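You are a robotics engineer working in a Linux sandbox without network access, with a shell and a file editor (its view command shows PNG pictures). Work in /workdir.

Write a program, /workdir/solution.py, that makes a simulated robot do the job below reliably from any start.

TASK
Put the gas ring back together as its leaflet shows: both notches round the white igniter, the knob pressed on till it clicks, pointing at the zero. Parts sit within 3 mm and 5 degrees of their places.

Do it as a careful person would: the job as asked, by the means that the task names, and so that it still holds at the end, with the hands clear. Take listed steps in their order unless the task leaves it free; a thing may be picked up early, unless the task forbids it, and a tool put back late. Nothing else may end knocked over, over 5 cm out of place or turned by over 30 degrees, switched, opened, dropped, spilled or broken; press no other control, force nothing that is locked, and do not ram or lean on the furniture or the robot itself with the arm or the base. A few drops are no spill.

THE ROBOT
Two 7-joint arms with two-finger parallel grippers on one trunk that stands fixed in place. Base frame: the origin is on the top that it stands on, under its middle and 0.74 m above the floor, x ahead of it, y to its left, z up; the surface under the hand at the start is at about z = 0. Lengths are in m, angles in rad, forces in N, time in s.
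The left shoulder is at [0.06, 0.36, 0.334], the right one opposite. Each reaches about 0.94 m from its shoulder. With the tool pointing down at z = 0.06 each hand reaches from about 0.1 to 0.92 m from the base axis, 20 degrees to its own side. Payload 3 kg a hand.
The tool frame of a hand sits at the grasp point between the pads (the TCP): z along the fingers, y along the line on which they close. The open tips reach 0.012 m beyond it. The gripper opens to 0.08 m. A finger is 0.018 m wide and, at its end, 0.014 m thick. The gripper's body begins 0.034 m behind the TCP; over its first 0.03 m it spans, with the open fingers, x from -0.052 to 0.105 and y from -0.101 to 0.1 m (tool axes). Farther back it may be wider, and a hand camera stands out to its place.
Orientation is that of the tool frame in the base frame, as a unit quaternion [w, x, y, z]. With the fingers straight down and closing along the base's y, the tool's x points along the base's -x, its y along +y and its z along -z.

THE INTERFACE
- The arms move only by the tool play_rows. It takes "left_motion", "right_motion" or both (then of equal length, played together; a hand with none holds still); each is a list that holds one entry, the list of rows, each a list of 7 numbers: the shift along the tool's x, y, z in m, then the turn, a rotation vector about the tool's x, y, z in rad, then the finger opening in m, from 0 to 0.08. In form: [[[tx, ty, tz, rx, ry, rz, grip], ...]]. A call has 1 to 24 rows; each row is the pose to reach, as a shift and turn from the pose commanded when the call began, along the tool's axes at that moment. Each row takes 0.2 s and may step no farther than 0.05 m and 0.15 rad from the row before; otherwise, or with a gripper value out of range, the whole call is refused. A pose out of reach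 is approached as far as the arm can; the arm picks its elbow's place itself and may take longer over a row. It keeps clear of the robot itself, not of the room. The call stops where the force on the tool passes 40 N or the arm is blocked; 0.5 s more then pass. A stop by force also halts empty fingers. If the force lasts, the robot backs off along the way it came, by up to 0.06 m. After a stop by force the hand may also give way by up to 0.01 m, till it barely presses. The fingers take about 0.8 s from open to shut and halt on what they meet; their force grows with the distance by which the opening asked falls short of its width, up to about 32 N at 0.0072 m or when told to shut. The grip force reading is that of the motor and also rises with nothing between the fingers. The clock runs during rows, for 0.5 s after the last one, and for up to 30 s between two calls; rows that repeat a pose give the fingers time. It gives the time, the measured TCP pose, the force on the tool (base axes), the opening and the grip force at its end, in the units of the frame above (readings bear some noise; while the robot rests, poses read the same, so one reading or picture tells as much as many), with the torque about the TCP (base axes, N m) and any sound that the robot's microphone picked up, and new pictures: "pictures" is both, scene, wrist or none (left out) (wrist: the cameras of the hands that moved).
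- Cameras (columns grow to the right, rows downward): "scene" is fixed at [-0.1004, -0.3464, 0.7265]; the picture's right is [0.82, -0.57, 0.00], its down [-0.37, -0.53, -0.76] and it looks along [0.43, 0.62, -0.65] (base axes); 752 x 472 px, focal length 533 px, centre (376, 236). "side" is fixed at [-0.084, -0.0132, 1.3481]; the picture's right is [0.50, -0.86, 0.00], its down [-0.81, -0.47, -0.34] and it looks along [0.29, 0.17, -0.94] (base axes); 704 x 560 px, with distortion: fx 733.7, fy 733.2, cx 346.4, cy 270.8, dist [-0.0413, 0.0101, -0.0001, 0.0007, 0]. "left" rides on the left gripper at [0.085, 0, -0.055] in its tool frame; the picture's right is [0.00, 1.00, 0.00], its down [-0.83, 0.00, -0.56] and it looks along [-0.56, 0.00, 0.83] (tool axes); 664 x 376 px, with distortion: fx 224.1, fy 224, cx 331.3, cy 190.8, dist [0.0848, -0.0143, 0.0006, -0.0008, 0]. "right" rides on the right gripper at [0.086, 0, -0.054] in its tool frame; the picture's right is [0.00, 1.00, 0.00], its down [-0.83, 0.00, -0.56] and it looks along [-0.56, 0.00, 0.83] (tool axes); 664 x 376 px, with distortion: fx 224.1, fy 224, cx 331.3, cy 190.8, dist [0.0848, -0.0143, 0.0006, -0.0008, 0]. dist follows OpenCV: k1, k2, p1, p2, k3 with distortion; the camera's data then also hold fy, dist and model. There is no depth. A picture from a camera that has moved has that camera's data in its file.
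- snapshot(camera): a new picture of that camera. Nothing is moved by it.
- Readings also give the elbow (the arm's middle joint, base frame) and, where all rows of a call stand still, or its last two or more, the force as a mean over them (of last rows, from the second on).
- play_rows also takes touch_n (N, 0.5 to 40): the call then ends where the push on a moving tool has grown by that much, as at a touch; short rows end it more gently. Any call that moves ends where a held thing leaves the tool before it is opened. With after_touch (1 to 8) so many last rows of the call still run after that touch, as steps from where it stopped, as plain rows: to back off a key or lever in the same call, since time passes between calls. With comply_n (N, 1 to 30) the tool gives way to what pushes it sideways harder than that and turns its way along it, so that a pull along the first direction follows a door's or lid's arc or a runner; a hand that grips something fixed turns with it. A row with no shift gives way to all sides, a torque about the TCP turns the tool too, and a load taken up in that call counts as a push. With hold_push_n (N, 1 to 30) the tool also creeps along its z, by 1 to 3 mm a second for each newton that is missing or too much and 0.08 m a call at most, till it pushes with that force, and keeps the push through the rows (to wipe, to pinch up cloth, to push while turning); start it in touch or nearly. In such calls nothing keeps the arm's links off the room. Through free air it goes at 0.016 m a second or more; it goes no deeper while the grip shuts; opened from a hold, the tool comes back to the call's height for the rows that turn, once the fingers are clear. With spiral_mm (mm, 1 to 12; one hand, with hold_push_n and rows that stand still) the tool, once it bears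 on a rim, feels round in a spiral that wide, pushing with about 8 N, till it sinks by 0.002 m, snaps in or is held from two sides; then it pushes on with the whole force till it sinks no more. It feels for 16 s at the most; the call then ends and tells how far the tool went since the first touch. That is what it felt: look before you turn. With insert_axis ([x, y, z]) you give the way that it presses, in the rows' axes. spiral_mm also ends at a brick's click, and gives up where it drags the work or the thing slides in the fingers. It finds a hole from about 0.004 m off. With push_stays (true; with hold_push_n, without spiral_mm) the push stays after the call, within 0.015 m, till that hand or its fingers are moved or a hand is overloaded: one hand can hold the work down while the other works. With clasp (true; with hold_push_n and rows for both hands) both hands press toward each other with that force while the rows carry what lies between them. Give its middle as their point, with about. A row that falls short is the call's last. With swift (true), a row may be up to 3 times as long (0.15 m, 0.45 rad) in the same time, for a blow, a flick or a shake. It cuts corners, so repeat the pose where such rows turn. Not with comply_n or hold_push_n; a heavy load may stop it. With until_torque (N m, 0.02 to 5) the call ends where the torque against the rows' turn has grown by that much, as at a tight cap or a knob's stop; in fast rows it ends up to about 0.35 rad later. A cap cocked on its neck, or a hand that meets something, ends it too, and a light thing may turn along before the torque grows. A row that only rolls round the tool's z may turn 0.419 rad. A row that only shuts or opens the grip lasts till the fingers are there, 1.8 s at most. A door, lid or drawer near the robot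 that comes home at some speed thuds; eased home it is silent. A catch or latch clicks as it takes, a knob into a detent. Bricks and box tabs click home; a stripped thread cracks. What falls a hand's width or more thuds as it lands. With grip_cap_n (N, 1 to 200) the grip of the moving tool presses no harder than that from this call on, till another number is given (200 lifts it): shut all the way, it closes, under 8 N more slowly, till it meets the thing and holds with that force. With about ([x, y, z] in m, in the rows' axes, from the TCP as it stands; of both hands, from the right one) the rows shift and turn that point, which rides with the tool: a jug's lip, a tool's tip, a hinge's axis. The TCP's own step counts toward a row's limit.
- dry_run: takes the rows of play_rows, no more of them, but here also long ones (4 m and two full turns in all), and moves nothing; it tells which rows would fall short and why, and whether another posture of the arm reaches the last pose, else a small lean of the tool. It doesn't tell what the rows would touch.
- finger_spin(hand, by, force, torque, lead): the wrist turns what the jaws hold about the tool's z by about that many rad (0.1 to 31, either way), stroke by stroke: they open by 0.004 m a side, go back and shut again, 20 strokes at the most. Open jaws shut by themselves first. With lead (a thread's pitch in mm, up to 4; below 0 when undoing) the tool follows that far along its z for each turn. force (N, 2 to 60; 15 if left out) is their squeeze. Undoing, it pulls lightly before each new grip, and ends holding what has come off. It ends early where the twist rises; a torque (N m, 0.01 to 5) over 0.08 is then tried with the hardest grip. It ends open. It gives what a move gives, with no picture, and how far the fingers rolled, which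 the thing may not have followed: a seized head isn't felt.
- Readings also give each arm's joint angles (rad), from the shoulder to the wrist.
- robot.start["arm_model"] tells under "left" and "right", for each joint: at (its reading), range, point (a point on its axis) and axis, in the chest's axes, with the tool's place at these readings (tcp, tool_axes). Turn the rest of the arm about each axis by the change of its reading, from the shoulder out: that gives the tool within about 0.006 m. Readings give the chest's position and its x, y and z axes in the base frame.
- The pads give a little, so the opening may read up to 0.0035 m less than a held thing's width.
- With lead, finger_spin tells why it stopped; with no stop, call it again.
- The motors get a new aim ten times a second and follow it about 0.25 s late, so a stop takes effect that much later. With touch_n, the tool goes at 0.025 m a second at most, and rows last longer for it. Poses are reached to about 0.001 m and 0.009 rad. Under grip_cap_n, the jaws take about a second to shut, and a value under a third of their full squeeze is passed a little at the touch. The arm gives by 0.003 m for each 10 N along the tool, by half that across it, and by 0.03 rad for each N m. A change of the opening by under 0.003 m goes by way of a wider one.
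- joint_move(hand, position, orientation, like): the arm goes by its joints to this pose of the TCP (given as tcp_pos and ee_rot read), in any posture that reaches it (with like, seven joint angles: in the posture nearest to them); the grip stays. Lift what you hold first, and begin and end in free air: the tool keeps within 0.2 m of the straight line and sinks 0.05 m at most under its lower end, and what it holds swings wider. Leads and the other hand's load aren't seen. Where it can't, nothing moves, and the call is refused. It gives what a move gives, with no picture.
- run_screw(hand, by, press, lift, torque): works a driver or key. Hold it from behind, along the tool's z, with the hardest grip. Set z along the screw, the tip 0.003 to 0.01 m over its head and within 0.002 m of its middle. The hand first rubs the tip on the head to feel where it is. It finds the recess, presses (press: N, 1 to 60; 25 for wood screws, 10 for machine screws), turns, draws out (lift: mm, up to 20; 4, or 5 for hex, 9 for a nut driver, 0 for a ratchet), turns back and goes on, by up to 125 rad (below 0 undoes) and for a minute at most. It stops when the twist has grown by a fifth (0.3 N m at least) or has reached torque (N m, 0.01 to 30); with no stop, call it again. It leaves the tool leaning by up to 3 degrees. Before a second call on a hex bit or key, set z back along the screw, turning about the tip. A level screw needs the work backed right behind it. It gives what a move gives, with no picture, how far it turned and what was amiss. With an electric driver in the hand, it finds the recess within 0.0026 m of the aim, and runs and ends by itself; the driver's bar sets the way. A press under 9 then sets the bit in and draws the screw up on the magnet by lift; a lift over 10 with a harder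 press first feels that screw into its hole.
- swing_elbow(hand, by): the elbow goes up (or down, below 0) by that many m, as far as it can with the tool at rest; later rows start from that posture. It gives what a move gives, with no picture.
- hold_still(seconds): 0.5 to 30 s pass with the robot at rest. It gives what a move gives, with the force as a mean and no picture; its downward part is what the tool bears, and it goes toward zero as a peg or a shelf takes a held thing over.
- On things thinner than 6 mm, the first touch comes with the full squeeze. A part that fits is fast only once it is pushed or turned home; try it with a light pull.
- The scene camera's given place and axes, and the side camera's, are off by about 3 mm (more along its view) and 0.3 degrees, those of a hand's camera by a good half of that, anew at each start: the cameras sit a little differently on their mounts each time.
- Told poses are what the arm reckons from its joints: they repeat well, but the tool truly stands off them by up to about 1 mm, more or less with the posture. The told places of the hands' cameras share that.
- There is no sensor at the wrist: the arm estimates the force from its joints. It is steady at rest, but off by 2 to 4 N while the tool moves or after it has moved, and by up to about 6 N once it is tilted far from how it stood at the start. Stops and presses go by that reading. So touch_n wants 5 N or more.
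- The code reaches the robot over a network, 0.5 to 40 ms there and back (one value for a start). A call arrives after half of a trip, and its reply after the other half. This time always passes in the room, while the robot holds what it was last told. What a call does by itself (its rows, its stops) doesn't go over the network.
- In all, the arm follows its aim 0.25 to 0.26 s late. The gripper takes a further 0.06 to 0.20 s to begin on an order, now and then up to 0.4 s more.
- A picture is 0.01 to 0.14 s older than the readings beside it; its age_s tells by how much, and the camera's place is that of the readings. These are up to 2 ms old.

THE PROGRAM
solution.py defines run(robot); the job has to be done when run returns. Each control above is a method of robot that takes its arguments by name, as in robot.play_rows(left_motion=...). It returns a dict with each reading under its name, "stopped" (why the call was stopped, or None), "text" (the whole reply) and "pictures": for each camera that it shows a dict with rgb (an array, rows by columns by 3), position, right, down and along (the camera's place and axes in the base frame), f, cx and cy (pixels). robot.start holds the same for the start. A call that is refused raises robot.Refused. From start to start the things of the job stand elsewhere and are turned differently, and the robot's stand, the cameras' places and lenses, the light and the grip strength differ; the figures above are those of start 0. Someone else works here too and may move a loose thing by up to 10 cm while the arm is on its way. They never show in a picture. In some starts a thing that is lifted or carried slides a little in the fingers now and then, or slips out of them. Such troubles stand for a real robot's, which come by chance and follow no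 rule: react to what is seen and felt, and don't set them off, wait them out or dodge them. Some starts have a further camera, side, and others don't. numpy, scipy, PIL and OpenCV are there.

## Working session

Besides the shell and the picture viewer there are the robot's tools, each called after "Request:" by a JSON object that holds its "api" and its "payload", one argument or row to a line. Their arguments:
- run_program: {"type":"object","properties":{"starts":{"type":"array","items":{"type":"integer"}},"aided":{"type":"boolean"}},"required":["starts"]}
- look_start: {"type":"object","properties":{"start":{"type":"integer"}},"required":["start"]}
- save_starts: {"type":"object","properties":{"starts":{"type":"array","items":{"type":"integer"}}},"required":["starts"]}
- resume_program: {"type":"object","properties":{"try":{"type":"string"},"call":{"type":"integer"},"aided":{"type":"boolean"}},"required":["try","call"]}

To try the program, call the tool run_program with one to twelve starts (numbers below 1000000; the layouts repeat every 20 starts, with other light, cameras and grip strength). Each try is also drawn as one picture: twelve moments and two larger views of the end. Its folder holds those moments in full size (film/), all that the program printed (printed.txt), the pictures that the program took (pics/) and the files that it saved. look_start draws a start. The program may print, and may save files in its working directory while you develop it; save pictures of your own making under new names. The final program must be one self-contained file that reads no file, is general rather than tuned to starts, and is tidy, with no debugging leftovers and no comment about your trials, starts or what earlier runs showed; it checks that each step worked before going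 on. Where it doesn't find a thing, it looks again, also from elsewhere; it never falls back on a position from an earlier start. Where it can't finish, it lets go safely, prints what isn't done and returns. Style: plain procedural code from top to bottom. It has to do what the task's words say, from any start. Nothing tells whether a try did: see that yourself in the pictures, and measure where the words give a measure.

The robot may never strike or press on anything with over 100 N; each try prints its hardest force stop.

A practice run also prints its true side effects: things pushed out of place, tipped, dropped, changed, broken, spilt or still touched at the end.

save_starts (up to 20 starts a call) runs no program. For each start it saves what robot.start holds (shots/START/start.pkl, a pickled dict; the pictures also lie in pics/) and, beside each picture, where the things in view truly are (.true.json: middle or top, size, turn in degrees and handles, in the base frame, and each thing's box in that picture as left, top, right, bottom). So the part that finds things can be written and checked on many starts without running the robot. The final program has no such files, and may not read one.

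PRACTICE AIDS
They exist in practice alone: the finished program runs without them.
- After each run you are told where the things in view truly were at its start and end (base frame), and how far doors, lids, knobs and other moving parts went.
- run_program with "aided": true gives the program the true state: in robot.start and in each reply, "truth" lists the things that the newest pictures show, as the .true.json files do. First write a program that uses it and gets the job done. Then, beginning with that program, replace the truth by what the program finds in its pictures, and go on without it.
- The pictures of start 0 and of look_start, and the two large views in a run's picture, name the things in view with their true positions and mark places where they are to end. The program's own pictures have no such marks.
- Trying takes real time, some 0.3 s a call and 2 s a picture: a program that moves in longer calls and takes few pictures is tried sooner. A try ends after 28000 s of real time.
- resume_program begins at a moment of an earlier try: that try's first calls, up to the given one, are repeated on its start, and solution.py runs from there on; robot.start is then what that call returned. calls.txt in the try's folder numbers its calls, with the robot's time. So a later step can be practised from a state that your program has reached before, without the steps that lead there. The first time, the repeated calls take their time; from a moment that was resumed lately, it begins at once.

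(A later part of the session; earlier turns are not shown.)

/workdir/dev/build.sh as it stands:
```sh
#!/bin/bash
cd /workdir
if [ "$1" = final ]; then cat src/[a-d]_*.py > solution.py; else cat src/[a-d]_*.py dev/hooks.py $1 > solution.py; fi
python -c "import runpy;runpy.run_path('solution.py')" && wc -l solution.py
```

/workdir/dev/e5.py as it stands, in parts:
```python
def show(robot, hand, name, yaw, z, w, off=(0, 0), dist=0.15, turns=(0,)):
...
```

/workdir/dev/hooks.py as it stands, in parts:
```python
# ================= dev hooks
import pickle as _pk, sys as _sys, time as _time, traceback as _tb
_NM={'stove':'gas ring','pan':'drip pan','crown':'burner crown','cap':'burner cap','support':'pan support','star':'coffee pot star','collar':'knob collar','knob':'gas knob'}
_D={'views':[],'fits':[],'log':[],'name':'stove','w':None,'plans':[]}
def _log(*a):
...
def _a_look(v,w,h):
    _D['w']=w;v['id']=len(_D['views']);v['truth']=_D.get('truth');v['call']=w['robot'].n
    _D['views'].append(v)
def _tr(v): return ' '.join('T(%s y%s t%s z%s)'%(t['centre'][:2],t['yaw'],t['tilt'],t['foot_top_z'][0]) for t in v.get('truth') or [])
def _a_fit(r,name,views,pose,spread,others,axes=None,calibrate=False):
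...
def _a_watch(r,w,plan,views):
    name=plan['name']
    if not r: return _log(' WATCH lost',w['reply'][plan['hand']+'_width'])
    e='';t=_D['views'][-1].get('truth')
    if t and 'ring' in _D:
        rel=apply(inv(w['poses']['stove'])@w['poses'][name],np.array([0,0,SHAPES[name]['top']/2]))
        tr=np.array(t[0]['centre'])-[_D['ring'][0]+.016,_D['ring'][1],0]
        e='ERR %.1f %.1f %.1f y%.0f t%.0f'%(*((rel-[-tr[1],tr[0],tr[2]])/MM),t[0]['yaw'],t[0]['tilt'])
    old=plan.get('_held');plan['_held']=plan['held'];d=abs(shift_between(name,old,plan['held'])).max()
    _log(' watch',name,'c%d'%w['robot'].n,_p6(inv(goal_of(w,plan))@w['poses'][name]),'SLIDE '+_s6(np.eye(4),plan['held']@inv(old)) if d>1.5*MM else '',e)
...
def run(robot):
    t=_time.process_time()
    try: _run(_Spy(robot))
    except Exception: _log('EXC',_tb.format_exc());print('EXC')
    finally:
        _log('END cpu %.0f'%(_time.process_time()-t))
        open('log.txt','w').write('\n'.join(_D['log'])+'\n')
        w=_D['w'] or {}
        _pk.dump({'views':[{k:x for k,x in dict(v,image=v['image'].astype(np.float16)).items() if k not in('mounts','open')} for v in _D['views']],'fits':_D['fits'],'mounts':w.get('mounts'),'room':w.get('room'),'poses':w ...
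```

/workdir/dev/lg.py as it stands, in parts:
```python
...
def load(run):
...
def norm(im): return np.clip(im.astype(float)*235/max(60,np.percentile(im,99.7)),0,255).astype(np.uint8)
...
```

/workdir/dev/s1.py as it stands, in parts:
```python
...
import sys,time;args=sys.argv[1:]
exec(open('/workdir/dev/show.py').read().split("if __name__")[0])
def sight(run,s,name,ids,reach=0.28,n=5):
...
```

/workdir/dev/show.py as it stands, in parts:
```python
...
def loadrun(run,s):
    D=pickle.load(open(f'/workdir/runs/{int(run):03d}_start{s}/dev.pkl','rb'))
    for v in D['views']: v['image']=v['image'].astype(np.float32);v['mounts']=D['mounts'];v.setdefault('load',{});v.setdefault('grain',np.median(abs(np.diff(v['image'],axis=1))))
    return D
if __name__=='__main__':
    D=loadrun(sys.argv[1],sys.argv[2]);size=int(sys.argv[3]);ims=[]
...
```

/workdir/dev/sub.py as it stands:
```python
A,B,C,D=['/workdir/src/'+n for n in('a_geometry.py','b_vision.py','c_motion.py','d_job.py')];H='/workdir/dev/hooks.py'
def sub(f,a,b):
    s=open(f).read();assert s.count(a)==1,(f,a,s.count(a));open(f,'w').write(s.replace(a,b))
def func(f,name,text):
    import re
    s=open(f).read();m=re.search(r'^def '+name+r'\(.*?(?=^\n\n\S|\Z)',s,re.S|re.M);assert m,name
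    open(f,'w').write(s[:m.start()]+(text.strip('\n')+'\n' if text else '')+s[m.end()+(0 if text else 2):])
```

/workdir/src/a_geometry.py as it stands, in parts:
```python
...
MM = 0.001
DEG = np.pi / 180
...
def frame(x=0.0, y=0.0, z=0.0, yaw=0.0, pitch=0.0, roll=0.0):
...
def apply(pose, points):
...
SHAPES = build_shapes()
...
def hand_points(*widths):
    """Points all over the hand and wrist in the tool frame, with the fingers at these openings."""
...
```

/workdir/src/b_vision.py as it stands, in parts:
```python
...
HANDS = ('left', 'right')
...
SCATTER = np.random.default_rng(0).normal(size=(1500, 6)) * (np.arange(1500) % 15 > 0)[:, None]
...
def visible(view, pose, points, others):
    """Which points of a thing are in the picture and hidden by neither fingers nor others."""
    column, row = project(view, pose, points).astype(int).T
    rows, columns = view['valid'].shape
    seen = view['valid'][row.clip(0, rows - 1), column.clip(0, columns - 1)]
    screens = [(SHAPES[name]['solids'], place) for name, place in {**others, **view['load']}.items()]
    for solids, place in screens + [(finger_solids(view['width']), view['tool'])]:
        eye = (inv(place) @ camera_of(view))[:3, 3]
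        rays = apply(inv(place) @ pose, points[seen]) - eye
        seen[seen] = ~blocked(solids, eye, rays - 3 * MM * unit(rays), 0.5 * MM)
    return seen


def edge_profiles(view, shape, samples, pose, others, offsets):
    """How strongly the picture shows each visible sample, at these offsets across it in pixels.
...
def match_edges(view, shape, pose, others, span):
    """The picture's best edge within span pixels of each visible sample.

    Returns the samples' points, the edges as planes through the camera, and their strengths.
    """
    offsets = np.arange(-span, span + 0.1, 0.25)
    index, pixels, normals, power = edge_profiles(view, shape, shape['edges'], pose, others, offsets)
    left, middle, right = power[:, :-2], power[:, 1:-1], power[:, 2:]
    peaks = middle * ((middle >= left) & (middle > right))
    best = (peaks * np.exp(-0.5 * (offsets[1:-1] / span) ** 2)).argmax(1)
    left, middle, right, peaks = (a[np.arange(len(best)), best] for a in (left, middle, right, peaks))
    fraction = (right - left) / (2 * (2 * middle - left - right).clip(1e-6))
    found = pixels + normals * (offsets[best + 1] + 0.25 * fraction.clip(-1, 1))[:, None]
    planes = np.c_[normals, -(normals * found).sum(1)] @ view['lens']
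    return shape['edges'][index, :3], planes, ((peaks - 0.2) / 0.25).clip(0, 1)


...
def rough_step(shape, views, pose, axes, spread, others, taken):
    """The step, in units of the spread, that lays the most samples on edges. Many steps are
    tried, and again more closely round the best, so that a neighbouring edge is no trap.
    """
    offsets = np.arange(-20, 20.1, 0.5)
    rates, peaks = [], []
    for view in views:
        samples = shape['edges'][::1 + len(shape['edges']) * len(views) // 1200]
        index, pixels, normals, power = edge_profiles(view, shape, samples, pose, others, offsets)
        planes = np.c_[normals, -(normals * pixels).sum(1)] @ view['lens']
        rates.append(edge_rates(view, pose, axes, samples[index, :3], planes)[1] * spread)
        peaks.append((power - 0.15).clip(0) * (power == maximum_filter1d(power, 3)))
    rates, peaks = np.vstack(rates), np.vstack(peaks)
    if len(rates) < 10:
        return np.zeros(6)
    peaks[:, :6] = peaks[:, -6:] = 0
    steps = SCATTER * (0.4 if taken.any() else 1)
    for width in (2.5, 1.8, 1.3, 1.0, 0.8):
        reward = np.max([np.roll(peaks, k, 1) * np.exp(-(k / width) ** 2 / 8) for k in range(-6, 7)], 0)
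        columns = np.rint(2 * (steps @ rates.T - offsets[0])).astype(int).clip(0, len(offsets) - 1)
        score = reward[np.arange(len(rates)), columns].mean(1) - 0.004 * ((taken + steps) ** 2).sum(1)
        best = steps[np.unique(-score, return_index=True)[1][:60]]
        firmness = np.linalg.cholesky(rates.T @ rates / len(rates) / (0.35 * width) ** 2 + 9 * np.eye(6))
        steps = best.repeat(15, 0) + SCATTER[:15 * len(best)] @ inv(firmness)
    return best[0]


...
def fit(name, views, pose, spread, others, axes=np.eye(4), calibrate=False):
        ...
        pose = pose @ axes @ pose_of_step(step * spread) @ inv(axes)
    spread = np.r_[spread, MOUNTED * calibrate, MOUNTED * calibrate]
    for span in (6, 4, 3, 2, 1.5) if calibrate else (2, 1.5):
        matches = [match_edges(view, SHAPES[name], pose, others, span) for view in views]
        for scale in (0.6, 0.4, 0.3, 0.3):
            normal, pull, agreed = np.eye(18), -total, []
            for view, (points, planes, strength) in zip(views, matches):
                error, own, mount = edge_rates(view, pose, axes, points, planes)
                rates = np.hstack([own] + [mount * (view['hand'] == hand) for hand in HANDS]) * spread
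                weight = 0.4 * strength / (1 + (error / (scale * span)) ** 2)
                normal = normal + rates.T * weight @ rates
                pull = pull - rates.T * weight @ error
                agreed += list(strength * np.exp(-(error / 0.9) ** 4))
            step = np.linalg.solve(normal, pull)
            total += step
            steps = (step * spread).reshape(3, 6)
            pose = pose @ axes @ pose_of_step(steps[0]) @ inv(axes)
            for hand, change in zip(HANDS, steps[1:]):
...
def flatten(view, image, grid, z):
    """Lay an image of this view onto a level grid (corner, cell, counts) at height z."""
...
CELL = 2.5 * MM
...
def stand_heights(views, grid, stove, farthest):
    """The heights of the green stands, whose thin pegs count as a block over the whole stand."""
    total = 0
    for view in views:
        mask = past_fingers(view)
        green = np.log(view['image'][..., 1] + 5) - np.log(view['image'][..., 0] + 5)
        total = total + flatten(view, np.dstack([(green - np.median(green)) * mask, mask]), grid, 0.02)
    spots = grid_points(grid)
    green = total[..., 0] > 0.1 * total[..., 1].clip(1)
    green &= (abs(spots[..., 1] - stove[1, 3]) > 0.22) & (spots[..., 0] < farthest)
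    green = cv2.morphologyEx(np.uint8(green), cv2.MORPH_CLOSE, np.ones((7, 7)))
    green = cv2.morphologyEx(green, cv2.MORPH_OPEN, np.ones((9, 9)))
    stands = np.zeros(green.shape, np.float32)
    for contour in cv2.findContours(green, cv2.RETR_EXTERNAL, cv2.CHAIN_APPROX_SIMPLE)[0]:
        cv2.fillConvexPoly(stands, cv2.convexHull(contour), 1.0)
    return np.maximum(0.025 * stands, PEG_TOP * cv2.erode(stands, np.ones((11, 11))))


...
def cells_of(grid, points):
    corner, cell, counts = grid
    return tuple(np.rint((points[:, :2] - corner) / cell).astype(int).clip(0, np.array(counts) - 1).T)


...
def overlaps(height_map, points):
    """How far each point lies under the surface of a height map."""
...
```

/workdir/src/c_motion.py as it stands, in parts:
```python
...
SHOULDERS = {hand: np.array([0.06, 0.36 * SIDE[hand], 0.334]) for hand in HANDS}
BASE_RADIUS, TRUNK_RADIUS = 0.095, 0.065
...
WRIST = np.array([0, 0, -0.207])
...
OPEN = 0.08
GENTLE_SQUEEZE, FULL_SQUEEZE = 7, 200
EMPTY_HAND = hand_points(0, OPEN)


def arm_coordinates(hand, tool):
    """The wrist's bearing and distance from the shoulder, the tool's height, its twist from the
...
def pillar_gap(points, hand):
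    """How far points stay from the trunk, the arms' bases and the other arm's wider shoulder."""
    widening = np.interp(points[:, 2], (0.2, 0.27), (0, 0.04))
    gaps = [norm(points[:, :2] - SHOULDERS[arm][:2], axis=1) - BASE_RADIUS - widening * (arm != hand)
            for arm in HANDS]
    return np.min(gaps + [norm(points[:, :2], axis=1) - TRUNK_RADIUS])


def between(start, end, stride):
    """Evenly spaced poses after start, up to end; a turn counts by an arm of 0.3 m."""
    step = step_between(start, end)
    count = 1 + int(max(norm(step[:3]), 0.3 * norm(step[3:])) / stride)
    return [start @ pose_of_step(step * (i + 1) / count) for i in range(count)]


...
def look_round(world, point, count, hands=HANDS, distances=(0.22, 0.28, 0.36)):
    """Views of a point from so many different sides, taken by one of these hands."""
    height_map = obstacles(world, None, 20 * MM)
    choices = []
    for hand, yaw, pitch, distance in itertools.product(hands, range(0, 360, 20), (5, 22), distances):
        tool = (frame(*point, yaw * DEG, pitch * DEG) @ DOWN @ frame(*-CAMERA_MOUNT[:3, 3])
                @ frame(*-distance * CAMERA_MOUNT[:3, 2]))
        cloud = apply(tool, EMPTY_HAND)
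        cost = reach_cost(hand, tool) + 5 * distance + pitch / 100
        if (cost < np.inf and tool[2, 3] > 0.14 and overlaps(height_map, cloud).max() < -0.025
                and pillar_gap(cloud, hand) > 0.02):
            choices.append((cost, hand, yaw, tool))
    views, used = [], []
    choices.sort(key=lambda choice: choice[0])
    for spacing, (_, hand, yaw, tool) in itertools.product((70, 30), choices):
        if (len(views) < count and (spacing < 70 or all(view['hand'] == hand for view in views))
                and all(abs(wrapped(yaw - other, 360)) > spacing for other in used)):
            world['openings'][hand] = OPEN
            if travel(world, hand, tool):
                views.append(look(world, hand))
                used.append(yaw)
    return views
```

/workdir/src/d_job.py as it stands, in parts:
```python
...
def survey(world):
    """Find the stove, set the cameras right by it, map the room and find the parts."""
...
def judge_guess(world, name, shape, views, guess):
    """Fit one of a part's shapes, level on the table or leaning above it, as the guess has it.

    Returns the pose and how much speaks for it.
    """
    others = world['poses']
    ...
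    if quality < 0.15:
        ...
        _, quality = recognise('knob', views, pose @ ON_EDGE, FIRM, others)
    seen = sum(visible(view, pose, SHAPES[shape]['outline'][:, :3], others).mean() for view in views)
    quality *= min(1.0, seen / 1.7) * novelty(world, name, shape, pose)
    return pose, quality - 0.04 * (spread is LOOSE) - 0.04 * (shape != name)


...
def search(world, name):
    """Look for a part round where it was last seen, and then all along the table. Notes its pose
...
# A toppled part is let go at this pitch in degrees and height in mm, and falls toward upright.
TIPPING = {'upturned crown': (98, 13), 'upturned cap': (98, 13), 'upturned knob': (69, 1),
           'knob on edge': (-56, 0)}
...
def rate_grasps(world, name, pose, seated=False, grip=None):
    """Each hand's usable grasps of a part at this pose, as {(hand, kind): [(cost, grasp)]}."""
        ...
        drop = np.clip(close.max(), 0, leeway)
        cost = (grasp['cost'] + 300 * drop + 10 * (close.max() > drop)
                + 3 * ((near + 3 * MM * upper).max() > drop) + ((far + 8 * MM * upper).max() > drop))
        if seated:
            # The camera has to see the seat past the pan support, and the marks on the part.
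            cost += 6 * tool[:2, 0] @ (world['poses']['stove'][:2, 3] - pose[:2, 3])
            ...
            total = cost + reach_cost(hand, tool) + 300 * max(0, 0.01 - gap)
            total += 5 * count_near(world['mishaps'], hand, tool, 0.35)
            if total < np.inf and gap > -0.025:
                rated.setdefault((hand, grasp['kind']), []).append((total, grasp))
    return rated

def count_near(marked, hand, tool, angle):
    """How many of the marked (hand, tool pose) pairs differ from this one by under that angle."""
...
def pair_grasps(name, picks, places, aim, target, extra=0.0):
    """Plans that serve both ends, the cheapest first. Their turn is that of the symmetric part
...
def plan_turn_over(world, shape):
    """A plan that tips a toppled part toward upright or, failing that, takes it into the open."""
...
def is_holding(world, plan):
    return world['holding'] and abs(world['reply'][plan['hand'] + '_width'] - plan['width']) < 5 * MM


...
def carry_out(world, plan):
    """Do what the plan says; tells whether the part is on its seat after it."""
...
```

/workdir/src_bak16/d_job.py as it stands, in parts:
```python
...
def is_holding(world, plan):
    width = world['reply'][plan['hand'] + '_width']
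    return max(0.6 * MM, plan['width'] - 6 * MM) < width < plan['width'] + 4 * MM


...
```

```bash
cd /workdir && cp -r src src_bak21 && cat > /tmp/e.py <<'E'
exec(open('dev/sub.py').read())
sub(B,"""    screens = [(SHAPES[name]['solids'], place) for name, place in {**others, **view['load']}.items()]
""","""    things = {**others, **view['load']}
    screens = [(SHAPES[name]['solids'], place) for name, place in things.items()]
""")
sub(B,"""    offsets = np.arange(-span, span + 0.1, 0.25)
    index, pixels, normals, power = edge_profiles(view, shape, shape['edges'], pose, others, offsets)
""","""    samples, offsets = shape['edges'], np.arange(-span, span + 0.1, 0.25)
    index, pixels, normals, power = edge_profiles(view, shape, samples, pose, others, offsets)
""")
sub(B,"""    left, middle, right, peaks = (a[np.arange(len(best)), best] for a in (left, middle, right, peaks))
""","""    chosen = np.arange(len(best)), best
    left, middle, right, peaks = left[chosen], middle[chosen], right[chosen], peaks[chosen]
""")
sub(B,"return shape['edges'][index, :3], planes,","return samples[index, :3], planes,")
sub(B,"""        reward = np.max([np.roll(peaks, k, 1) * np.exp(-(k / width) ** 2 / 8) for k in range(-6, 7)], 0)
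""","""        reward = np.max([np.roll(peaks, k, 1) * np.exp(-(k / width) ** 2 / 8)
                         for k in range(-6, 7)], 0)
""")
sub(B,"""        score = reward[np.arange(len(rates)), columns].mean(1) - 0.004 * ((taken + steps) ** 2).sum(1)
""","""        score = reward[np.arange(len(rates)), columns].mean(1)
        score = score - 0.004 * ((taken + steps) ** 2).sum(1)
""")
sub(B,"""        firmness = np.linalg.cholesky(rates.T @ rates / len(rates) / (0.35 * width) ** 2 + 9 * np.eye(6))
        steps = best.repeat(15, 0) + SCATTER[:15 * len(best)] @ inv(firmness)
""","""        firmness = rates.T @ rates / len(rates) / (0.35 * width) ** 2 + 9 * np.eye(6)
        steps = best.repeat(15, 0) + SCATTER[:15 * len(best)] @ inv(np.linalg.cholesky(firmness))
""")
sub(B,"""                rates = np.hstack([own] + [mount * (view['hand'] == hand) for hand in HANDS]) * spread
""","""                mounts = [mount * (view['hand'] == hand) for hand in HANDS]
                rates = np.hstack([own] + mounts) * spread
""")
sub(B,"""        total = total + flatten(view, np.dstack([(green - np.median(green)) * mask, mask]), grid, 0.02)
""","""        green -= np.median(green)
        total = total + flatten(view, np.dstack([green * mask, mask]), grid, 0.02)
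""")
sub(B,"""    return tuple(np.rint((points[:, :2] - corner) / cell).astype(int).clip(0, np.array(counts) - 1).T)
""","""    cells = np.rint((points[:, :2] - corner) / cell).astype(int)
    return tuple(cells.clip(0, np.array(counts) - 1).T)
""")
sub(C,"""    widening = np.interp(points[:, 2], (0.2, 0.27), (0, 0.04))
    gaps = [norm(points[:, :2] - SHOULDERS[arm][:2], axis=1) - BASE_RADIUS - widening * (arm != hand)
""","""    bulge = np.interp(points[:, 2], (0.2, 0.27), (0, 0.04))
    gaps = [norm(points[:, :2] - SHOULDERS[arm][:2], axis=1) - BASE_RADIUS - bulge * (arm != hand)
""")
sub(C,"""    for hand, yaw, pitch, distance in itertools.product(hands, range(0, 360, 20), (5, 22), distances):
""","""    yaws = range(0, 360, 20)
    for hand, yaw, pitch, distance in itertools.product(hands, yaws, (5, 22), distances):
""")
sub(D,"""    seen = sum(visible(view, pose, SHAPES[shape]['outline'][:, :3], others).mean() for view in views)
""","""    outline = SHAPES[shape]['outline'][:, :3]
    seen = sum(visible(view, pose, outline, others).mean() for view in views)
""")
sub(D,"""        cost = (grasp['cost'] + 300 * drop + 10 * (close.max() > drop)
                + 3 * ((near + 3 * MM * upper).max() > drop) + ((far + 8 * MM * upper).max() > drop))
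""","""        cost = (grasp['cost'] + 300 * drop + 10 * (close.max() > drop)
                + 3 * ((near + 3 * MM * upper).max() > drop)
                + ((far + 8 * MM * upper).max() > drop))
""")
sub(D,"""    return world['holding'] and abs(world['reply'][plan['hand'] + '_width'] - plan['width']) < 5 * MM
""","""    width = world['reply'][plan['hand'] + '_width']
    return world['holding'] and abs(width - plan['width']) < 5 * MM
""")
# lighter hook: views go to disk at once
sub(H,"""    _D['views'].append(v)
""","""    _os.makedirs('views',exist_ok=True);np.savez('views/%d.npz'%v['id'],image=v['image'].astype(np.float16),valid=v['valid'])
    _D['views'].append({k:x for k,x in v.items() if k not in('image','valid','open','mounts')})
""")
sub(H,"import pickle as _pk,","import os as _os, resource as _rs, pickle as _pk,")
sub(H,"""'views':[{k:x for k,x in dict(v,image=v['image'].astype(np.float16)).items() if k not in('mounts','open')} for v in _D['views']]""","""'views':_D['views']""")
sub(H,"""_log('END cpu %.0f'%(_time.process_time()-t))""","""_log('END cpu %.0f rss %d'%(_time.process_time()-t,_rs.getrusage(_rs.RUSAGE_SELF).ru_maxrss/1024))""")
sub(H,"""    name=plan['name']
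    if not r: return _log(' WATCH lost'""","""    name=plan['name'];_D['views'][-1]['load']=views[-1]['load']
    if not r: return _log(' WATCH lost'""")
sub('/workdir/dev/show.py',"""    for v in D['views']: v['image']""","""    for v in D['views']:
        if 'image' not in v: v.update(np.load(f'/workdir/runs/{int(run):03d}_start{s}/views/{v["id"]}.npz'))
    for v in D['views']: v['image']""")
E
python /tmp/e.py && awk 'length>100{print FILENAME":"FNR}' src/*.py; dev/build.sh; rm -f runs/00[2-9]_*/dev.pkl runs/01[0-2]_*/dev.pkl
```

```text
1793 solution.py
```

```bash
cd /workdir && cat > dev/p_topple.py <<'E'

# ---- probe: topple parts and right them
TIPPING.update({'cap':(98,13),'crown':(98,13),'knob':(69,1)})
def assemble(world):
    survey(world)
    for name in ('cap','knob','crown'):
        _D['name']=name;world['mishaps']=[];world['last seen']=world['poses'][name][:3,3]
        plan=plan_turn_over(world,name)
        if not plan: continue
        carry_out(world,plan);world['poses'].pop(name,None)
        for i in range(4):
            shape=search(world,name)
            if shape in (None,name): break
            world['last seen']=world['poses'][shape][:3,3]
            plan=plan_turn_over(world,shape)
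            if plan: carry_out(world,plan)
            world['poses'].pop(shape,None)
            if not plan: break
        _log('DONE',name,shape==name)
E
dev/build.sh dev/p_topple.py
```

```text
1812 solution.py
```

Request:
{"api": "run_program", "payload": {
  "starts": [20],
  "aided": true
}}

```text
start 20: the program ran to its end; ended at 596 s after 321 calls; force stops 0; side effects: none; picture: runs/022_start20/film.png
truly, at the start (base frame, m): drip pan middle [0.186, 0.032, 0.007], turned 128.0 degrees; burner crown middle [0.391, 0.421, 0.011], turned -75.0 degrees; burner cap middle [0.5, 0.557, 0.007], turned -35.0 degrees; pan support middle [0.224, 0.489, 0.025], turned 10.0 degrees; coffee pot star middle [0.356, 0.08, 0.006], turned 167.0 degrees; knob collar middle [0.354, -0.038, 0.004], turned -137.0 degrees; gas knob middle [0.458, 0.081, 0.011], turned -100.0 degrees; gas ring leaflet middle [0.616, 0.221, 0.133], turned -87.0 degrees; toy pail middle [0.436, 0.65, 0.017], turned 120.0 degrees; grey stone ring middle [0.346, 0.665, 0.006], turned 90.0 degrees; short peg middle [0.414, -0.143, 0.041], turned 90.0 degrees; roof knob middle [0.426, 0.71, 0.009], turned 90.0 degrees; tall peg middle [0.414, -0.187, 0.062], turned 90.0 degrees; red stone ring middle [0.251, 0.665, 0.006], turned 123.0 degrees; tall peg middle [0.37, -0.143, 0.062], turned 90.0 degrees; gas ring middle [0.346, 0.26, 0.042], turned -90.0 degrees
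truly, at the end (base frame, m): drip pan middle [0.186, 0.032, 0.007], turned 128.0 degrees; burner crown middle [0.441, 0.428, 0.011], turned -76.0 degrees; burner cap middle [0.649, 0.576, 0.007], turned -168.0 degrees; pan support middle [0.224, 0.489, 0.025], turned 10.0 degrees; coffee pot star middle [0.356, 0.08, 0.006], turned 167.0 degrees; knob collar middle [0.354, -0.038, 0.004], turned -137.0 degrees; gas knob middle [0.459, 0.082, 0.011], turned 90.0 degrees; saucer rack leaflet middle [0.63, -0.4, 0.133], turned -90.0 degrees; peg rail middle [0.401, -0.4, 0.009], turned 90.0 degrees; peg rail middle [0.463, -0.4, 0.009], turned 90.0 degrees; gas ring middle [0.346, 0.26, 0.042], turned -90.0 degrees; drip slab middle [0.281, -0.4, 0.013], turned -90.0 degrees; tall peg middle [0.414, -0.187, 0.062], turned 90.0 degrees; gas ring leaflet middle [0.626, 0.215, 0.133], turned -89.0 degrees; toy pail middle [0.436, 0.65, 0.017], turned 120.0 degrees; short peg middle [0.37, -0.187, 0.041], turned 90.0 degrees
Not fitted: pan, crown, cap, support, star, collar, knob
```

```bash
cd /workdir && grep -vE "sight_stove|close_in|DRY|survey|MOUNT|detect" runs/022_start20/log.txt | cut -c1-220; grep -c DRY runs/022_start20/log.txt
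```

```text
   99 PLAN cap left call 55 pitch 72 r0.415 tw-2 yaw-15 -> r0.420 tw148 yaw150 cost 8.2 (535.4 557.7 43.2|-92.6 73.0 118.5) w58 J-0.5,-0.4,-0.3,2.4,-0.1,1.1,-0.7 table
  110   f16 pick cap v23/1 q0.57 [0.26 0.17 0.12|0.07 -0.15 -0.20] (500.6 558.5 0.8|-1.8 -0.2 0.1) T([0.5, 0.558] y-35.0 t0 z0.0)
  112   f17 sight_load cap v24/1 q0.77 [0.06 -0.06 -0.05|-0.07 -0.41 -0.01]  
  112   f18 sight_load cap v24/1 q0.65 [0.85 -0.22 -0.30|-0.12 -0.98 -0.22] T([0.5, 0.558] y-35.0 t0 z0.04)
  112 PICK cap [-0.41 -0.29 0.88|-0.72 0.85 -1.59] 0.0573 6.2
  123   f19 sight_load cap v25/1 q0.80 [0.02 -0.04 -0.09|-0.08 -0.28 0.00]  
  123   f20 sight_load cap v25/1 q0.65 [1.01 -0.28 -0.39|-0.19 -0.81 -0.04] T([0.53, 0.561] y35.0 t99 z0.045)
  132 LAID True
  166   f21 sightings upturned_cap v28 q0.85 (506.5 576.5 0.0|-0.0 0.0 0.0) T([0.506, 0.576] y-19.0 t180 z0.0) cap:0.38 uptu:0.32 cap:0.32 uptu:0.31
  187   f22 sightings upturned_cap v31 q0.84 (506.5 576.4 0.0|0.0 0.0 0.0) T([0.506, 0.576] y-19.0 t180 z0.0) cap:0.40
  187 SEARCH upturned cap (506.5 576.4 0.0|0.0 0.0 0.0) T([0.506, 0.576] y-19.0 t180 z0.0)
  187 PLAN upturned_cap left call 104 pitch 0 r0.496 tw19 yaw0 -> r0.528 tw51 yaw30 cost 0.4 (541.5 576.4 0.0|30.0 0.0 0.0) w58 J-0.0,0.2,-0.5,2.3,0.0,0.6,-2.3 table
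  203   f29 pick upturned cap v37/1 q0.76 [0.03 -0.05 0.03|-0.02 -0.14 -0.04] (506.8 576.7 0.7|-0.1 -0.2 -0.0) T([0.506, 0.576] y-19.0 t180 z0.0)
  205   f30 sight_load upturned cap v38/1 q0.75 [0.02 0.00 0.00|-0.02 -0.02 -0.00]  
  205   f31 sight_load upturned cap v38/1 q0.75 [0.07 0.00 -0.04|-0.03 -0.07 0.00] T([0.506, 0.576] y-19.0 t180 z0.04)
  205 PICK upturned_cap [-0.06 -0.25 -0.42|-0.18 0.32 -0.07] 0.0573 6.4
  208   f32 sight_load upturned cap v39/1 q0.75 [0.03 -0.01 -0.00|-0.01 -0.06 -0.00]  
  208   f33 sight_load upturned cap v39/1 q0.76 [0.19 -0.01 -0.13|-0.03 -0.22 0.00] T([0.541, 0.576] y12.0 t180 z0.039)
  217 LAID True
  238   f34 sightings upturned_cap v42 q0.83 (542.0 576.2 0.0|0.0 0.0 0.0) T([0.542, 0.575] y12.0 t180 z0.0) cap:0.40 cap:0.36
  258   f35 sightings upturned_cap v45 q0.84 (542.2 576.2 0.0|0.0 0.0 0.0) T([0.542, 0.575] y12.0 t180 z0.0) cap:0.33
  258 SEARCH upturned cap (542.2 576.2 0.0|0.0 0.0 0.0) T([0.542, 0.575] y12.0 t180 z0.0)
  258 PLAN upturned_cap left call 148 pitch 0 r0.528 tw51 yaw30 -> r0.561 tw67 yaw45 cost 0.5 (577.2 576.2 0.0|15.0 0.0 0.0) w58 J-0.2,0.2,-0.3,2.2,0.0,0.7,-2.2 table
  275   f42 pick upturned cap v51/1 q0.73 [0.24 0.15 0.04|0.09 -0.13 -0.00] (542.3 576.6 1.0|-0.4 -0.1 0.1) T([0.542, 0.575] y12.0 t180 z0.0)
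  277   f43 sight_load upturned cap v52/1 q0.74 [0.03 0.03 0.01|0.06 -0.05 -0.00]  
  277   f44 sight_load upturned cap v52/1 q0.75 [0.15 0.09 -0.08|0.14 -0.15 0.00] T([0.542, 0.576] y11.0 t180 z0.04)
  277 PICK upturned_cap [0.03 -0.22 0.10|0.12 0.03 -0.49] 0.0573 7.5
  279   f45 sight_load upturned cap v53/1 q0.72 [0.03 0.02 0.01|0.04 -0.06 -0.00]  
  279   f46 sight_load upturned cap v53/1 q0.72 [0.15 0.08 -0.09|0.12 -0.16 0.00] T([0.577, 0.575] y27.0 t179 z0.038)
  288 LAID True
  303   f47 sightings upturned_cap v56 q0.83 (577.3 576.5 0.0|-0.0 0.0 0.0)  cap:0.40 cap:0.37 cap:0.34
  322   f48 sightings upturned_cap v59 q0.81 (577.6 576.3 0.0|-0.0 0.0 0.0)  
  322 SEARCH upturned cap (577.6 576.3 0.0|-0.0 0.0 0.0) 
  322 PLAN upturned_cap left call 191 pitch 0 r0.561 tw67 yaw45 -> r0.593 tw84 yaw60 cost 0.5 (612.6 576.3 0.0|15.0 0.0 0.0) w58 J0.3,0.2,-0.7,2.2,0.3,0.8,0.8 table
  336   f55 pick upturned cap v65/1 q0.73 [-0.40 0.17 0.01|0.10 -0.11 -0.02] (577.1 576.8 0.7|-0.0 -0.2 0.2) T([0.577, 0.576] y27.0 t180 z0.0)
  338   f56 sight_load upturned cap v66/1 q0.73 [0.01 0.02 -0.01|0.06 -0.06 -0.00]  
  338   f57 sight_load upturned cap v66/1 q0.74 [0.14 0.15 -0.15|0.20 -0.20 -0.02] T([0.577, 0.576] y27.0 t180 z0.04)
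  338 PICK upturned_cap [-0.42 -0.18 0.15|0.14 0.49 0.18] 0.0573 5.8
  340   f58 sight_load upturned cap v67/1 q0.70 [0.00 0.03 0.01|0.03 -0.06 -0.00]  
  340   f59 sight_load upturned cap v67/1 q0.70 [0.05 0.07 -0.04|0.09 -0.14 -0.05] T([0.613, 0.575] y42.0 t180 z0.039)
  340 CALL 205 play_rows left [1.0, -0.8, -0.7] 0.0573 the left forearm leant on something, up to 7 N
  349 LAID True
  365   f60 sightings upturned_cap v70 q0.81 (612.9 576.1 0.0|-0.0 0.0 0.0) T([0.613, 0.575] y42.0 t180 z0.0) cap:0.45 cap:0.40 cap:0.34
  386   f61 sightings upturned_cap v73 q0.81 (613.0 576.1 0.0|0.0 0.0 0.0) T([0.613, 0.575] y42.0 t180 z0.0) cap:0.44
  386 SEARCH upturned cap (613.0 576.1 0.0|0.0 0.0 0.0) T([0.613, 0.575] y42.0 t180 z0.0)
  397 PLAN upturned_cap left call 237 pitch 7 r0.609 tw97 yaw75 -> r0.603 tw-109 yaw-135 cost 5.3 (648.0 576.1 0.0|150.0 0.0 0.0) w58 J0.5,-0.6,-0.6,2.6,-0.4,1.2,-0.5 table
  414   f68 pick upturned cap v79/1 q0.69 [0.08 -0.14 0.06|0.13 -0.02 0.10] (612.7 576.2 0.8|0.1 -0.0 0.2) T([0.613, 0.575] y42.0 t180 z0.0)
  415   f69 sight_load upturned cap v80/1 q0.76 [0.00 0.02 0.01|0.06 -0.03 -0.00]  
  415   f70 sight_load upturned cap v80/1 q0.76 [0.00 0.02 0.02|0.10 -0.08 -0.12] T([0.612, 0.575] y42.0 t180 z0.04)
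  415 PICK upturned_cap [-0.10 -0.21 0.38|-0.06 0.13 -0.06] 0.057 5.7
  433   f71 sight_load upturned cap v81/1 q0.77 [-0.03 0.03 0.01|0.08 0.01 0.00]  
  433   f72 sight_load upturned cap v81/1 q0.77 [-0.04 0.02 0.03|0.13 0.04 0.12] T([0.648, 0.577] y-168.0 t180 z0.039)
  442 LAID True
  442 DONE cap False
  454 PLAN knob right call 265 pitch 7 r0.595 tw44 yaw139 -> r0.601 tw-120 yaw-30 cost 3.5 (459.6 81.2 0.0|90.0 0.0 0.0) w36 J-0.0,-0.6,-0.1,2.6,-0.1,1.1,-0.7 table
  471   f79 pick knob v87/1 q0.77 [-0.20 -0.38 -0.03|-0.04 -0.08 0.01] (458.8 81.4 0.2|-100.9 -0.1 -0.0) T([0.458, 0.081] y-100.0 t0 z0.0)
  473   f80 sight_load knob v88/1 q0.81 [-0.01 -0.04 0.03|0.05 0.03 0.69]  
  473   f81 sight_load knob v88/1 q0.81 [0.02 -0.03 -0.02|0.25 -0.46 1.27] T([0.459, 0.08] y-100.0 t0 z0.04)
  473 PICK knob [0.40 0.36 -0.48|-0.13 0.15 0.02] 0.0354 7.7
  485   f82 sight_load knob v89/1 q0.80 [0.04 -0.05 0.01|0.05 0.01 0.07]  
  485   f83 sight_load knob v89/1 q0.81 [0.06 -0.05 -0.05|0.49 -0.37 0.45] T([0.459, 0.082] y90.0 t0 z0.04)
  494 LAID True
  522   f84 sightings knob v92 q0.92 (459.7 82.3 0.0|89.8 0.0 0.0) T([0.459, 0.082] y90.0 t0 z0.0) uptu:0.65
  522 SEARCH knob (459.7 82.3 0.0|89.8 0.0 0.0) T([0.459, 0.082] y90.0 t0 z0.0)
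  522 DONE knob True
  522 PLAN crown left call 303 pitch 72 r0.343 tw-56 yaw-75 -> r0.506 tw75 yaw60 cost 9.7 (391.2 421.5 43.6|-120.0 82.0 -180.0) w57 J0.3,-0.1,0.3,2.5,0.1,0.8,0.6 table
  562 PICK crown None 0.075 0.1
  580   f87 sightings crown v96 q0.81 (441.1 428.9 0.0|-75.5 0.0 0.0) T([0.441, 0.428] y-76.0 t0 z0.0) uptu:0.38 uptu:0.35 uptu:0.32 uptu:0.31 
  580 SEARCH crown (441.1 428.9 0.0|-75.5 0.0 0.0) T([0.441, 0.428] y-76.0 t0 z0.0)
  580 DONE crown True
  596 END cpu 112 rss 289
0
```

View /workdir/runs/022_start20/film.png

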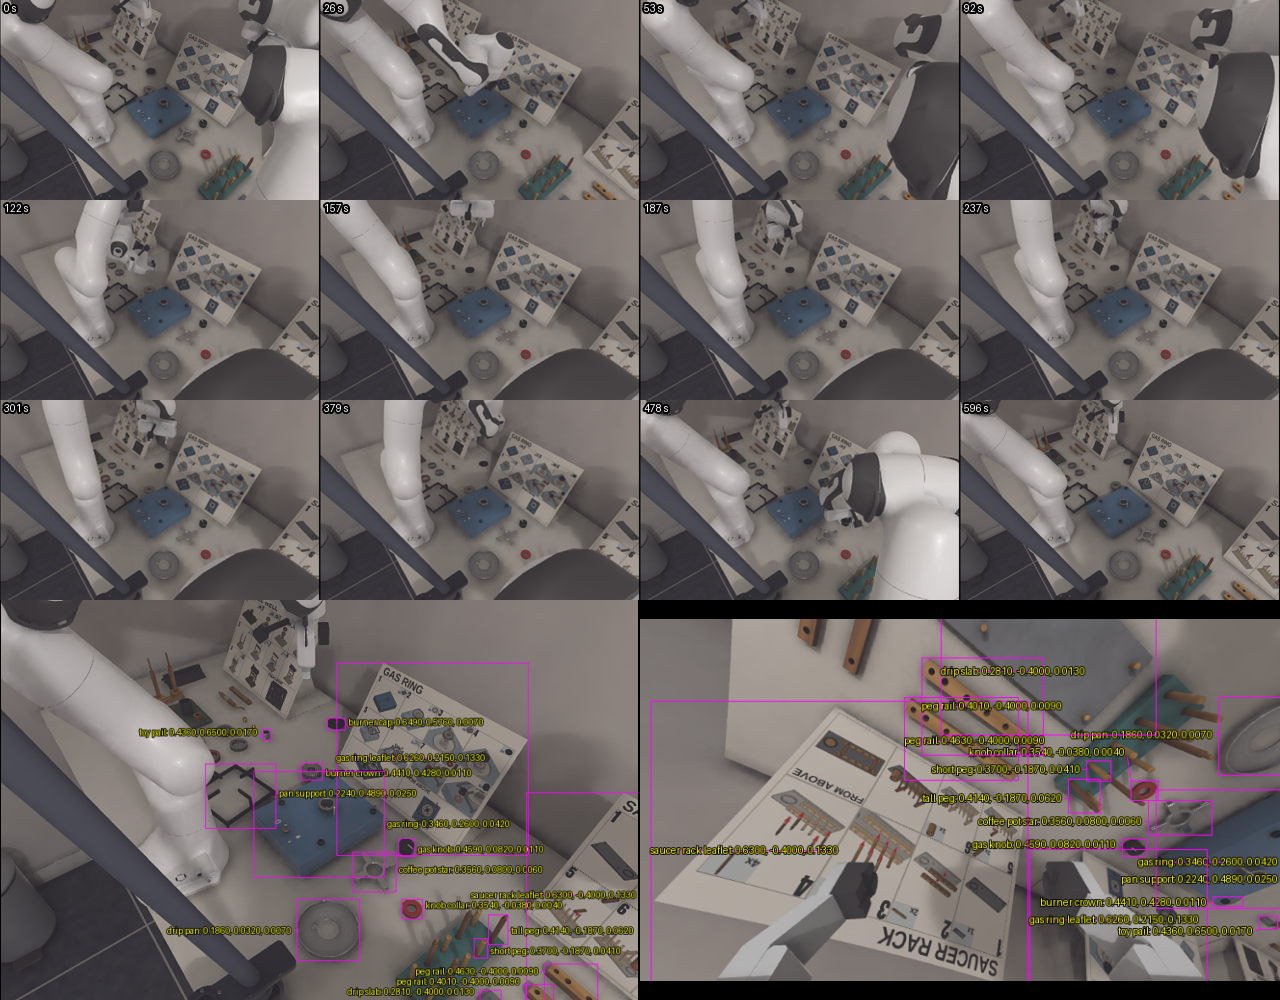

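```bash
cd /workdir && grep -h "leant" runs/*/log.txt | cut -c1-160 | head; grep -l leant runs/*/log.txt; sed -n '196,208p;300,312p' runs/022_start20/calls.txt; grep -n "close_in crown" runs/022_start20/log.txt; ls runs/022_start20/film; ls runs/022_start20/pics | tail -8; python dev/show.py 22 20 640 v66 v67 v25 v95 v96 v90
```

```text
  340 CALL 205 play_rows left [1.0, -0.8, -0.7] 0.0573 the left forearm leant on something, up to 7 N
runs/022_start20/log.txt
196 331.6 s snapshot
197 333.8 s play_rows
198 333.8 s snapshot
199 336.4 s play_rows
200 336.4 s snapshot
201 338.0 s play_rows
202 338.0 s snapshot
203 340.0 s play_rows
204 340.0 s snapshot
205 342.9 s play_rows
206 344.6 s play_rows
207 345.9 s play_rows
208 347.2 s play_rows
300 521.5 s play_rows
301 521.5 s snapshot
302 551.5 s dry_run
303 551.5 s dry_run
304 551.6 s dry_run
305 556.7 s play_rows
306 561.0 s play_rows
307 561.0 s snapshot
308 562.2 s play_rows
309 566.4 s play_rows
310 566.4 s dry_run
311 569.1 s play_rows
312 569.1 s snapshot
115:  561   f85 close_in crown v95/1 q0.19 [-0.97 0.51 -0.24|-0.01 -0.00 2.43] (391.5 422.6 -0.2|-72.6 -0.0 -0.0) T([0.441, 0.428] y-76.0 t0 z0.0)
116:  561   f86 close_in crown v95/1 q0.21 [-1.02 -0.40 -0.18|0.01 0.00 -0.73] (390.5 422.2 -0.2|0.6 0.0 0.0) T([0.441, 0.428] y-76.0 t0 z0.0)
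00_0s.png
01_26s.png
02_53s.png
03_92s.png
04_122s.png
05_157s.png
06_187s.png
07_237s.png
08_301s.png
09_379s.png
10_478s.png
11_596s.png
348_left.json
348_left.png
353_left.json
353_left.png
356_left.json
356_left.png
360_left.json
360_left.png
```

View /workdir/v/a.png

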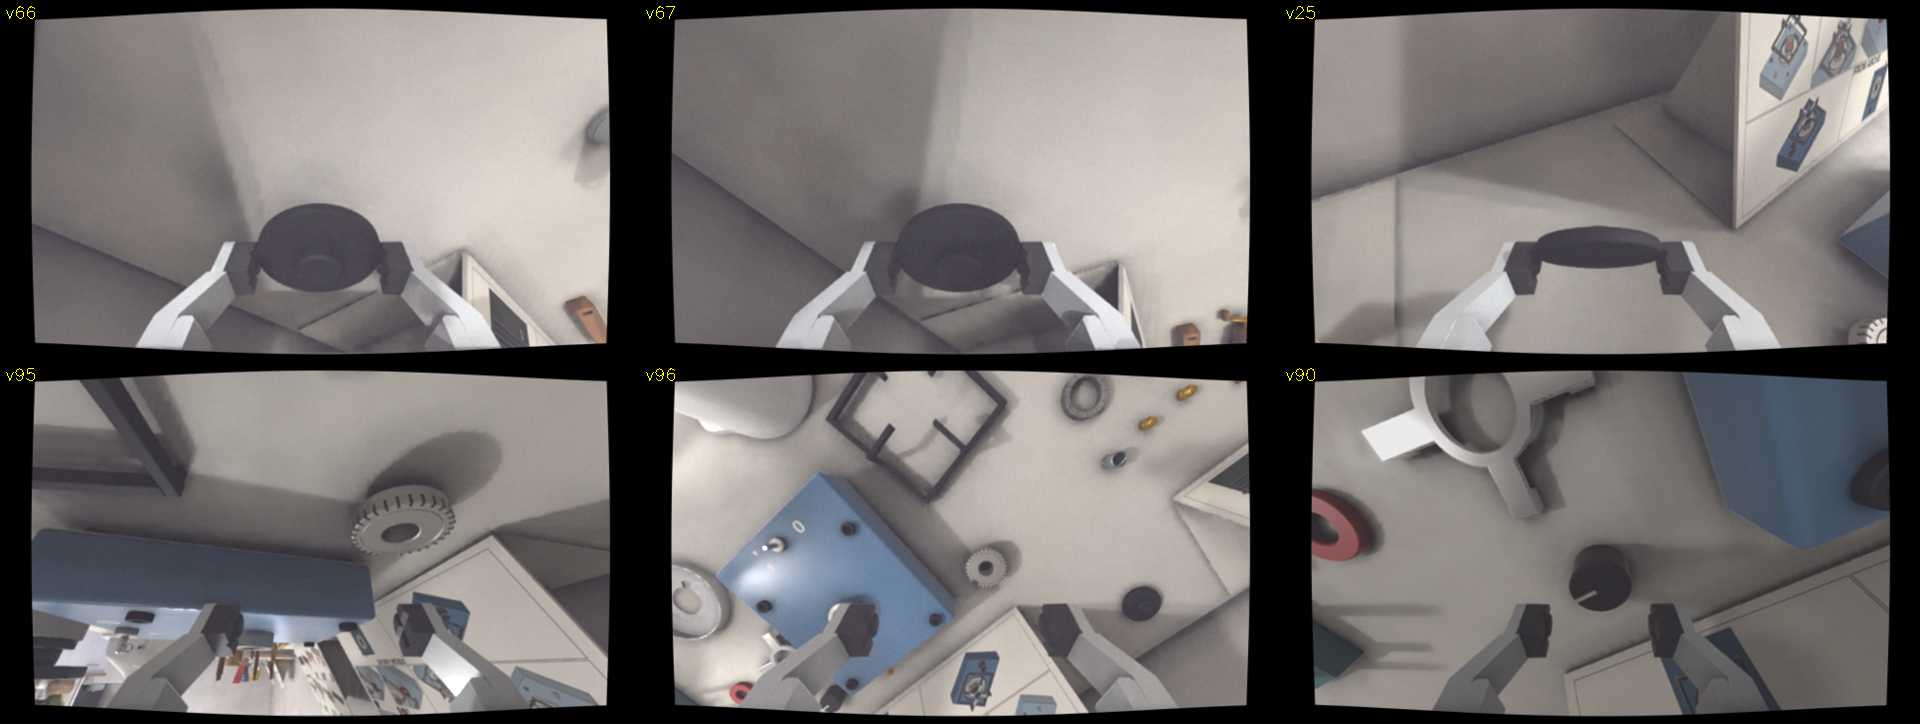

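```bash
cd /workdir && python - <<'E'
import cv2,glob,numpy as np
fs=sorted(glob.glob('runs/022_start20/film/*.png'))
im=[cv2.imread(f,0).astype(np.float32) for f in fs];print(im[0].shape)
t=im[5][200:260,420:490]
for f,i in zip(fs,im):
    r=cv2.matchTemplate(i[180:280,400:510],t,cv2.TM_CCOEFF_NORMED);print(f[-12:],cv2.minMaxLoc(r)[1::2])
E
cat > dev/t13.py <<'E'
import sys;args=sys.argv[1:]
exec(open('/workdir/dev/show.py').read().split("if __name__")[0])
TIPPING.update({'cap':(98,13),'crown':(98,13),'knob':(69,1)})
grid=np.array([-0.1,-0.7]),CELL,(380,560)
for shape in TIPPING:
    w={'poses':{shape:frame(.45,.3)},'room':(grid,np.zeros((380,560))),'mishaps':[]}
    picks=rate_grasps(w,shape,w['poses'][shape])
    pitch,height=TIPPING[shape];tipped=frame(pitch=pitch*DEG);tipped[2,3]=height*MM-apply(tipped,SHAPES[shape]['edges'][:,:3])[:,2].min()
    there=rate_grasps(w,shape,frame(.45,.3)@tipped)
    print(shape,sorted({k[1][0] for k in picks}),sorted({k[1][0] for k in there}),len(pair_grasps(shape,picks,there,'table',None)))
E
python dev/t13.py
```

```text
(400, 640)
lm/00_0s.png (0.8805034756660461, (20, 20))
m/01_26s.png (0.9928200840950012, (20, 20))
m/02_53s.png (0.904227077960968, (20, 20))
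m/03_92s.png (0.6474466919898987, (20, 20))
/04_122s.png (0.9998844861984253, (20, 20))
/05_157s.png (1.0, (20, 20))
/06_187s.png (0.9999262094497681, (20, 20))
/07_237s.png (0.9999361634254456, (20, 20))
/08_301s.png (0.9999215006828308, (20, 20))
/09_379s.png (0.9836994409561157, (23, 20))
/10_478s.png (0.11054058372974396, (14, 40))
/11_596s.png (0.9549493789672852, (23, 20))
upturned crown [-26, -20, -14, -7, 0, 7, 14, 21, 28, 36, 43] [-26] 21
upturned cap [-26, -20, -14, -7, 0, 7, 14, 21, 28, 36, 43] [] 0
upturned knob [-26, -20, -14, -7, 0, 7, 14, 21, 28, 36, 43] [-26, -20, -14, 36, 43] 240
knob on edge [-26, -20, -14, -7, 0, 7, 14, 21, 28, 36, 43] [-26, -20, -14, -7, 28, 36, 43] 18
cap [-26, -20, -14, -7, 0, 7, 14, 21, 28, 36, 43] [-26] 21
crown [-26, -20, -14, -7, 0, 7, 14, 21, 28, 36, 43] [-26] 1
knob [-26, -20, -14, -7, 0, 7, 14, 21, 28, 36, 43] [-26, -20, -14, 36, 43] 23
```

```bash
cd /workdir && cat > /tmp/e.py <<'E'
exec(open('dev/sub.py').read())
sub(C,"""EMPTY_HAND = hand_points(0, OPEN)
""","""EMPTY_HAND = hand_points(0, OPEN)
FOREARM = np.mgrid[-0.19:-0.04:6j, -0.135:0.135:10j, -0.05:-0.05:1j].reshape(3, -1).T
""")
sub(C,"""def between(start, end, stride):""",'''def forearm_meets(height_map, hand, tool):
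    """Whether the underside of the forearm's wide end would touch something."""
    wrist = frame(*apply(tool, WRIST), arm_coordinates(hand, tool)[0])
    return overlaps(height_map, apply(wrist, FOREARM)).max() > 0


def between(start, end, stride):''')
sub(D,"""            total += 5 * count_near(world['mishaps'], hand, tool, 0.35)
""","""            total += 5 * count_near(world['mishaps'], hand, tool, 0.35)
            total += 10 * forearm_meets(maps[3], hand, tool)
""")
sub(D,"'upturned cap': (98, 13)","'upturned cap': (98, 16)")
E
python /tmp/e.py; python dev/t13.py; cat > dev/p_topple.py <<'E'

# ---- probe: topple parts before they are fitted
TIPPING.update({'cap':(98,14),'crown':(98,15),'knob':(69,1)})
_fp2=fit_part
def fit_part(world,name):
    if name in TIPPING:
        _D['name']=name;world['mishaps']=[];keep=TIPPING['knob on edge'];TIPPING['knob on edge']=(56,0)
        for i in range(4):
            shape=name if name in world['poses'] else search(world,name)
            if shape is None or 'upturned' in shape: break
            world['last seen']=world['poses'][shape][:3,3]
            plan=plan_turn_over(world,shape)
            if plan: carry_out(world,plan)
            world['poses'].pop(shape,None)
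        TIPPING['knob on edge']=keep
        _log('PROBE-END',shape)
        if shape and 'upturned' in shape:
            plan=plan_turn_over(world,shape)
            if plan: carry_out(world,plan)
            world['poses'].pop(shape,None)
    return _fp2(world,name)
E
dev/build.sh dev/p_topple.py
```

```text
upturned crown [-26, -20, -14, -7, 0, 7, 14, 21, 28, 36, 43] [-26] 21
upturned cap [-26, -20, -14, -7, 0, 7, 14, 21, 28, 36, 43] [-26] 21
upturned knob [-26, -20, -14, -7, 0, 7, 14, 21, 28, 36, 43] [-26, -20, -14, 36, 43] 240
knob on edge [-26, -20, -14, -7, 0, 7, 14, 21, 28, 36, 43] [-26, -20, -14, -7, 28, 36, 43] 18
cap [-26, -20, -14, -7, 0, 7, 14, 21, 28, 36, 43] [-26] 21
crown [-26, -20, -14, -7, 0, 7, 14, 21, 28, 36, 43] [-26] 1
knob [-26, -20, -14, -7, 0, 7, 14, 21, 28, 36, 43] [-26, -20, -14, 36, 43] 23
1822 solution.py
```

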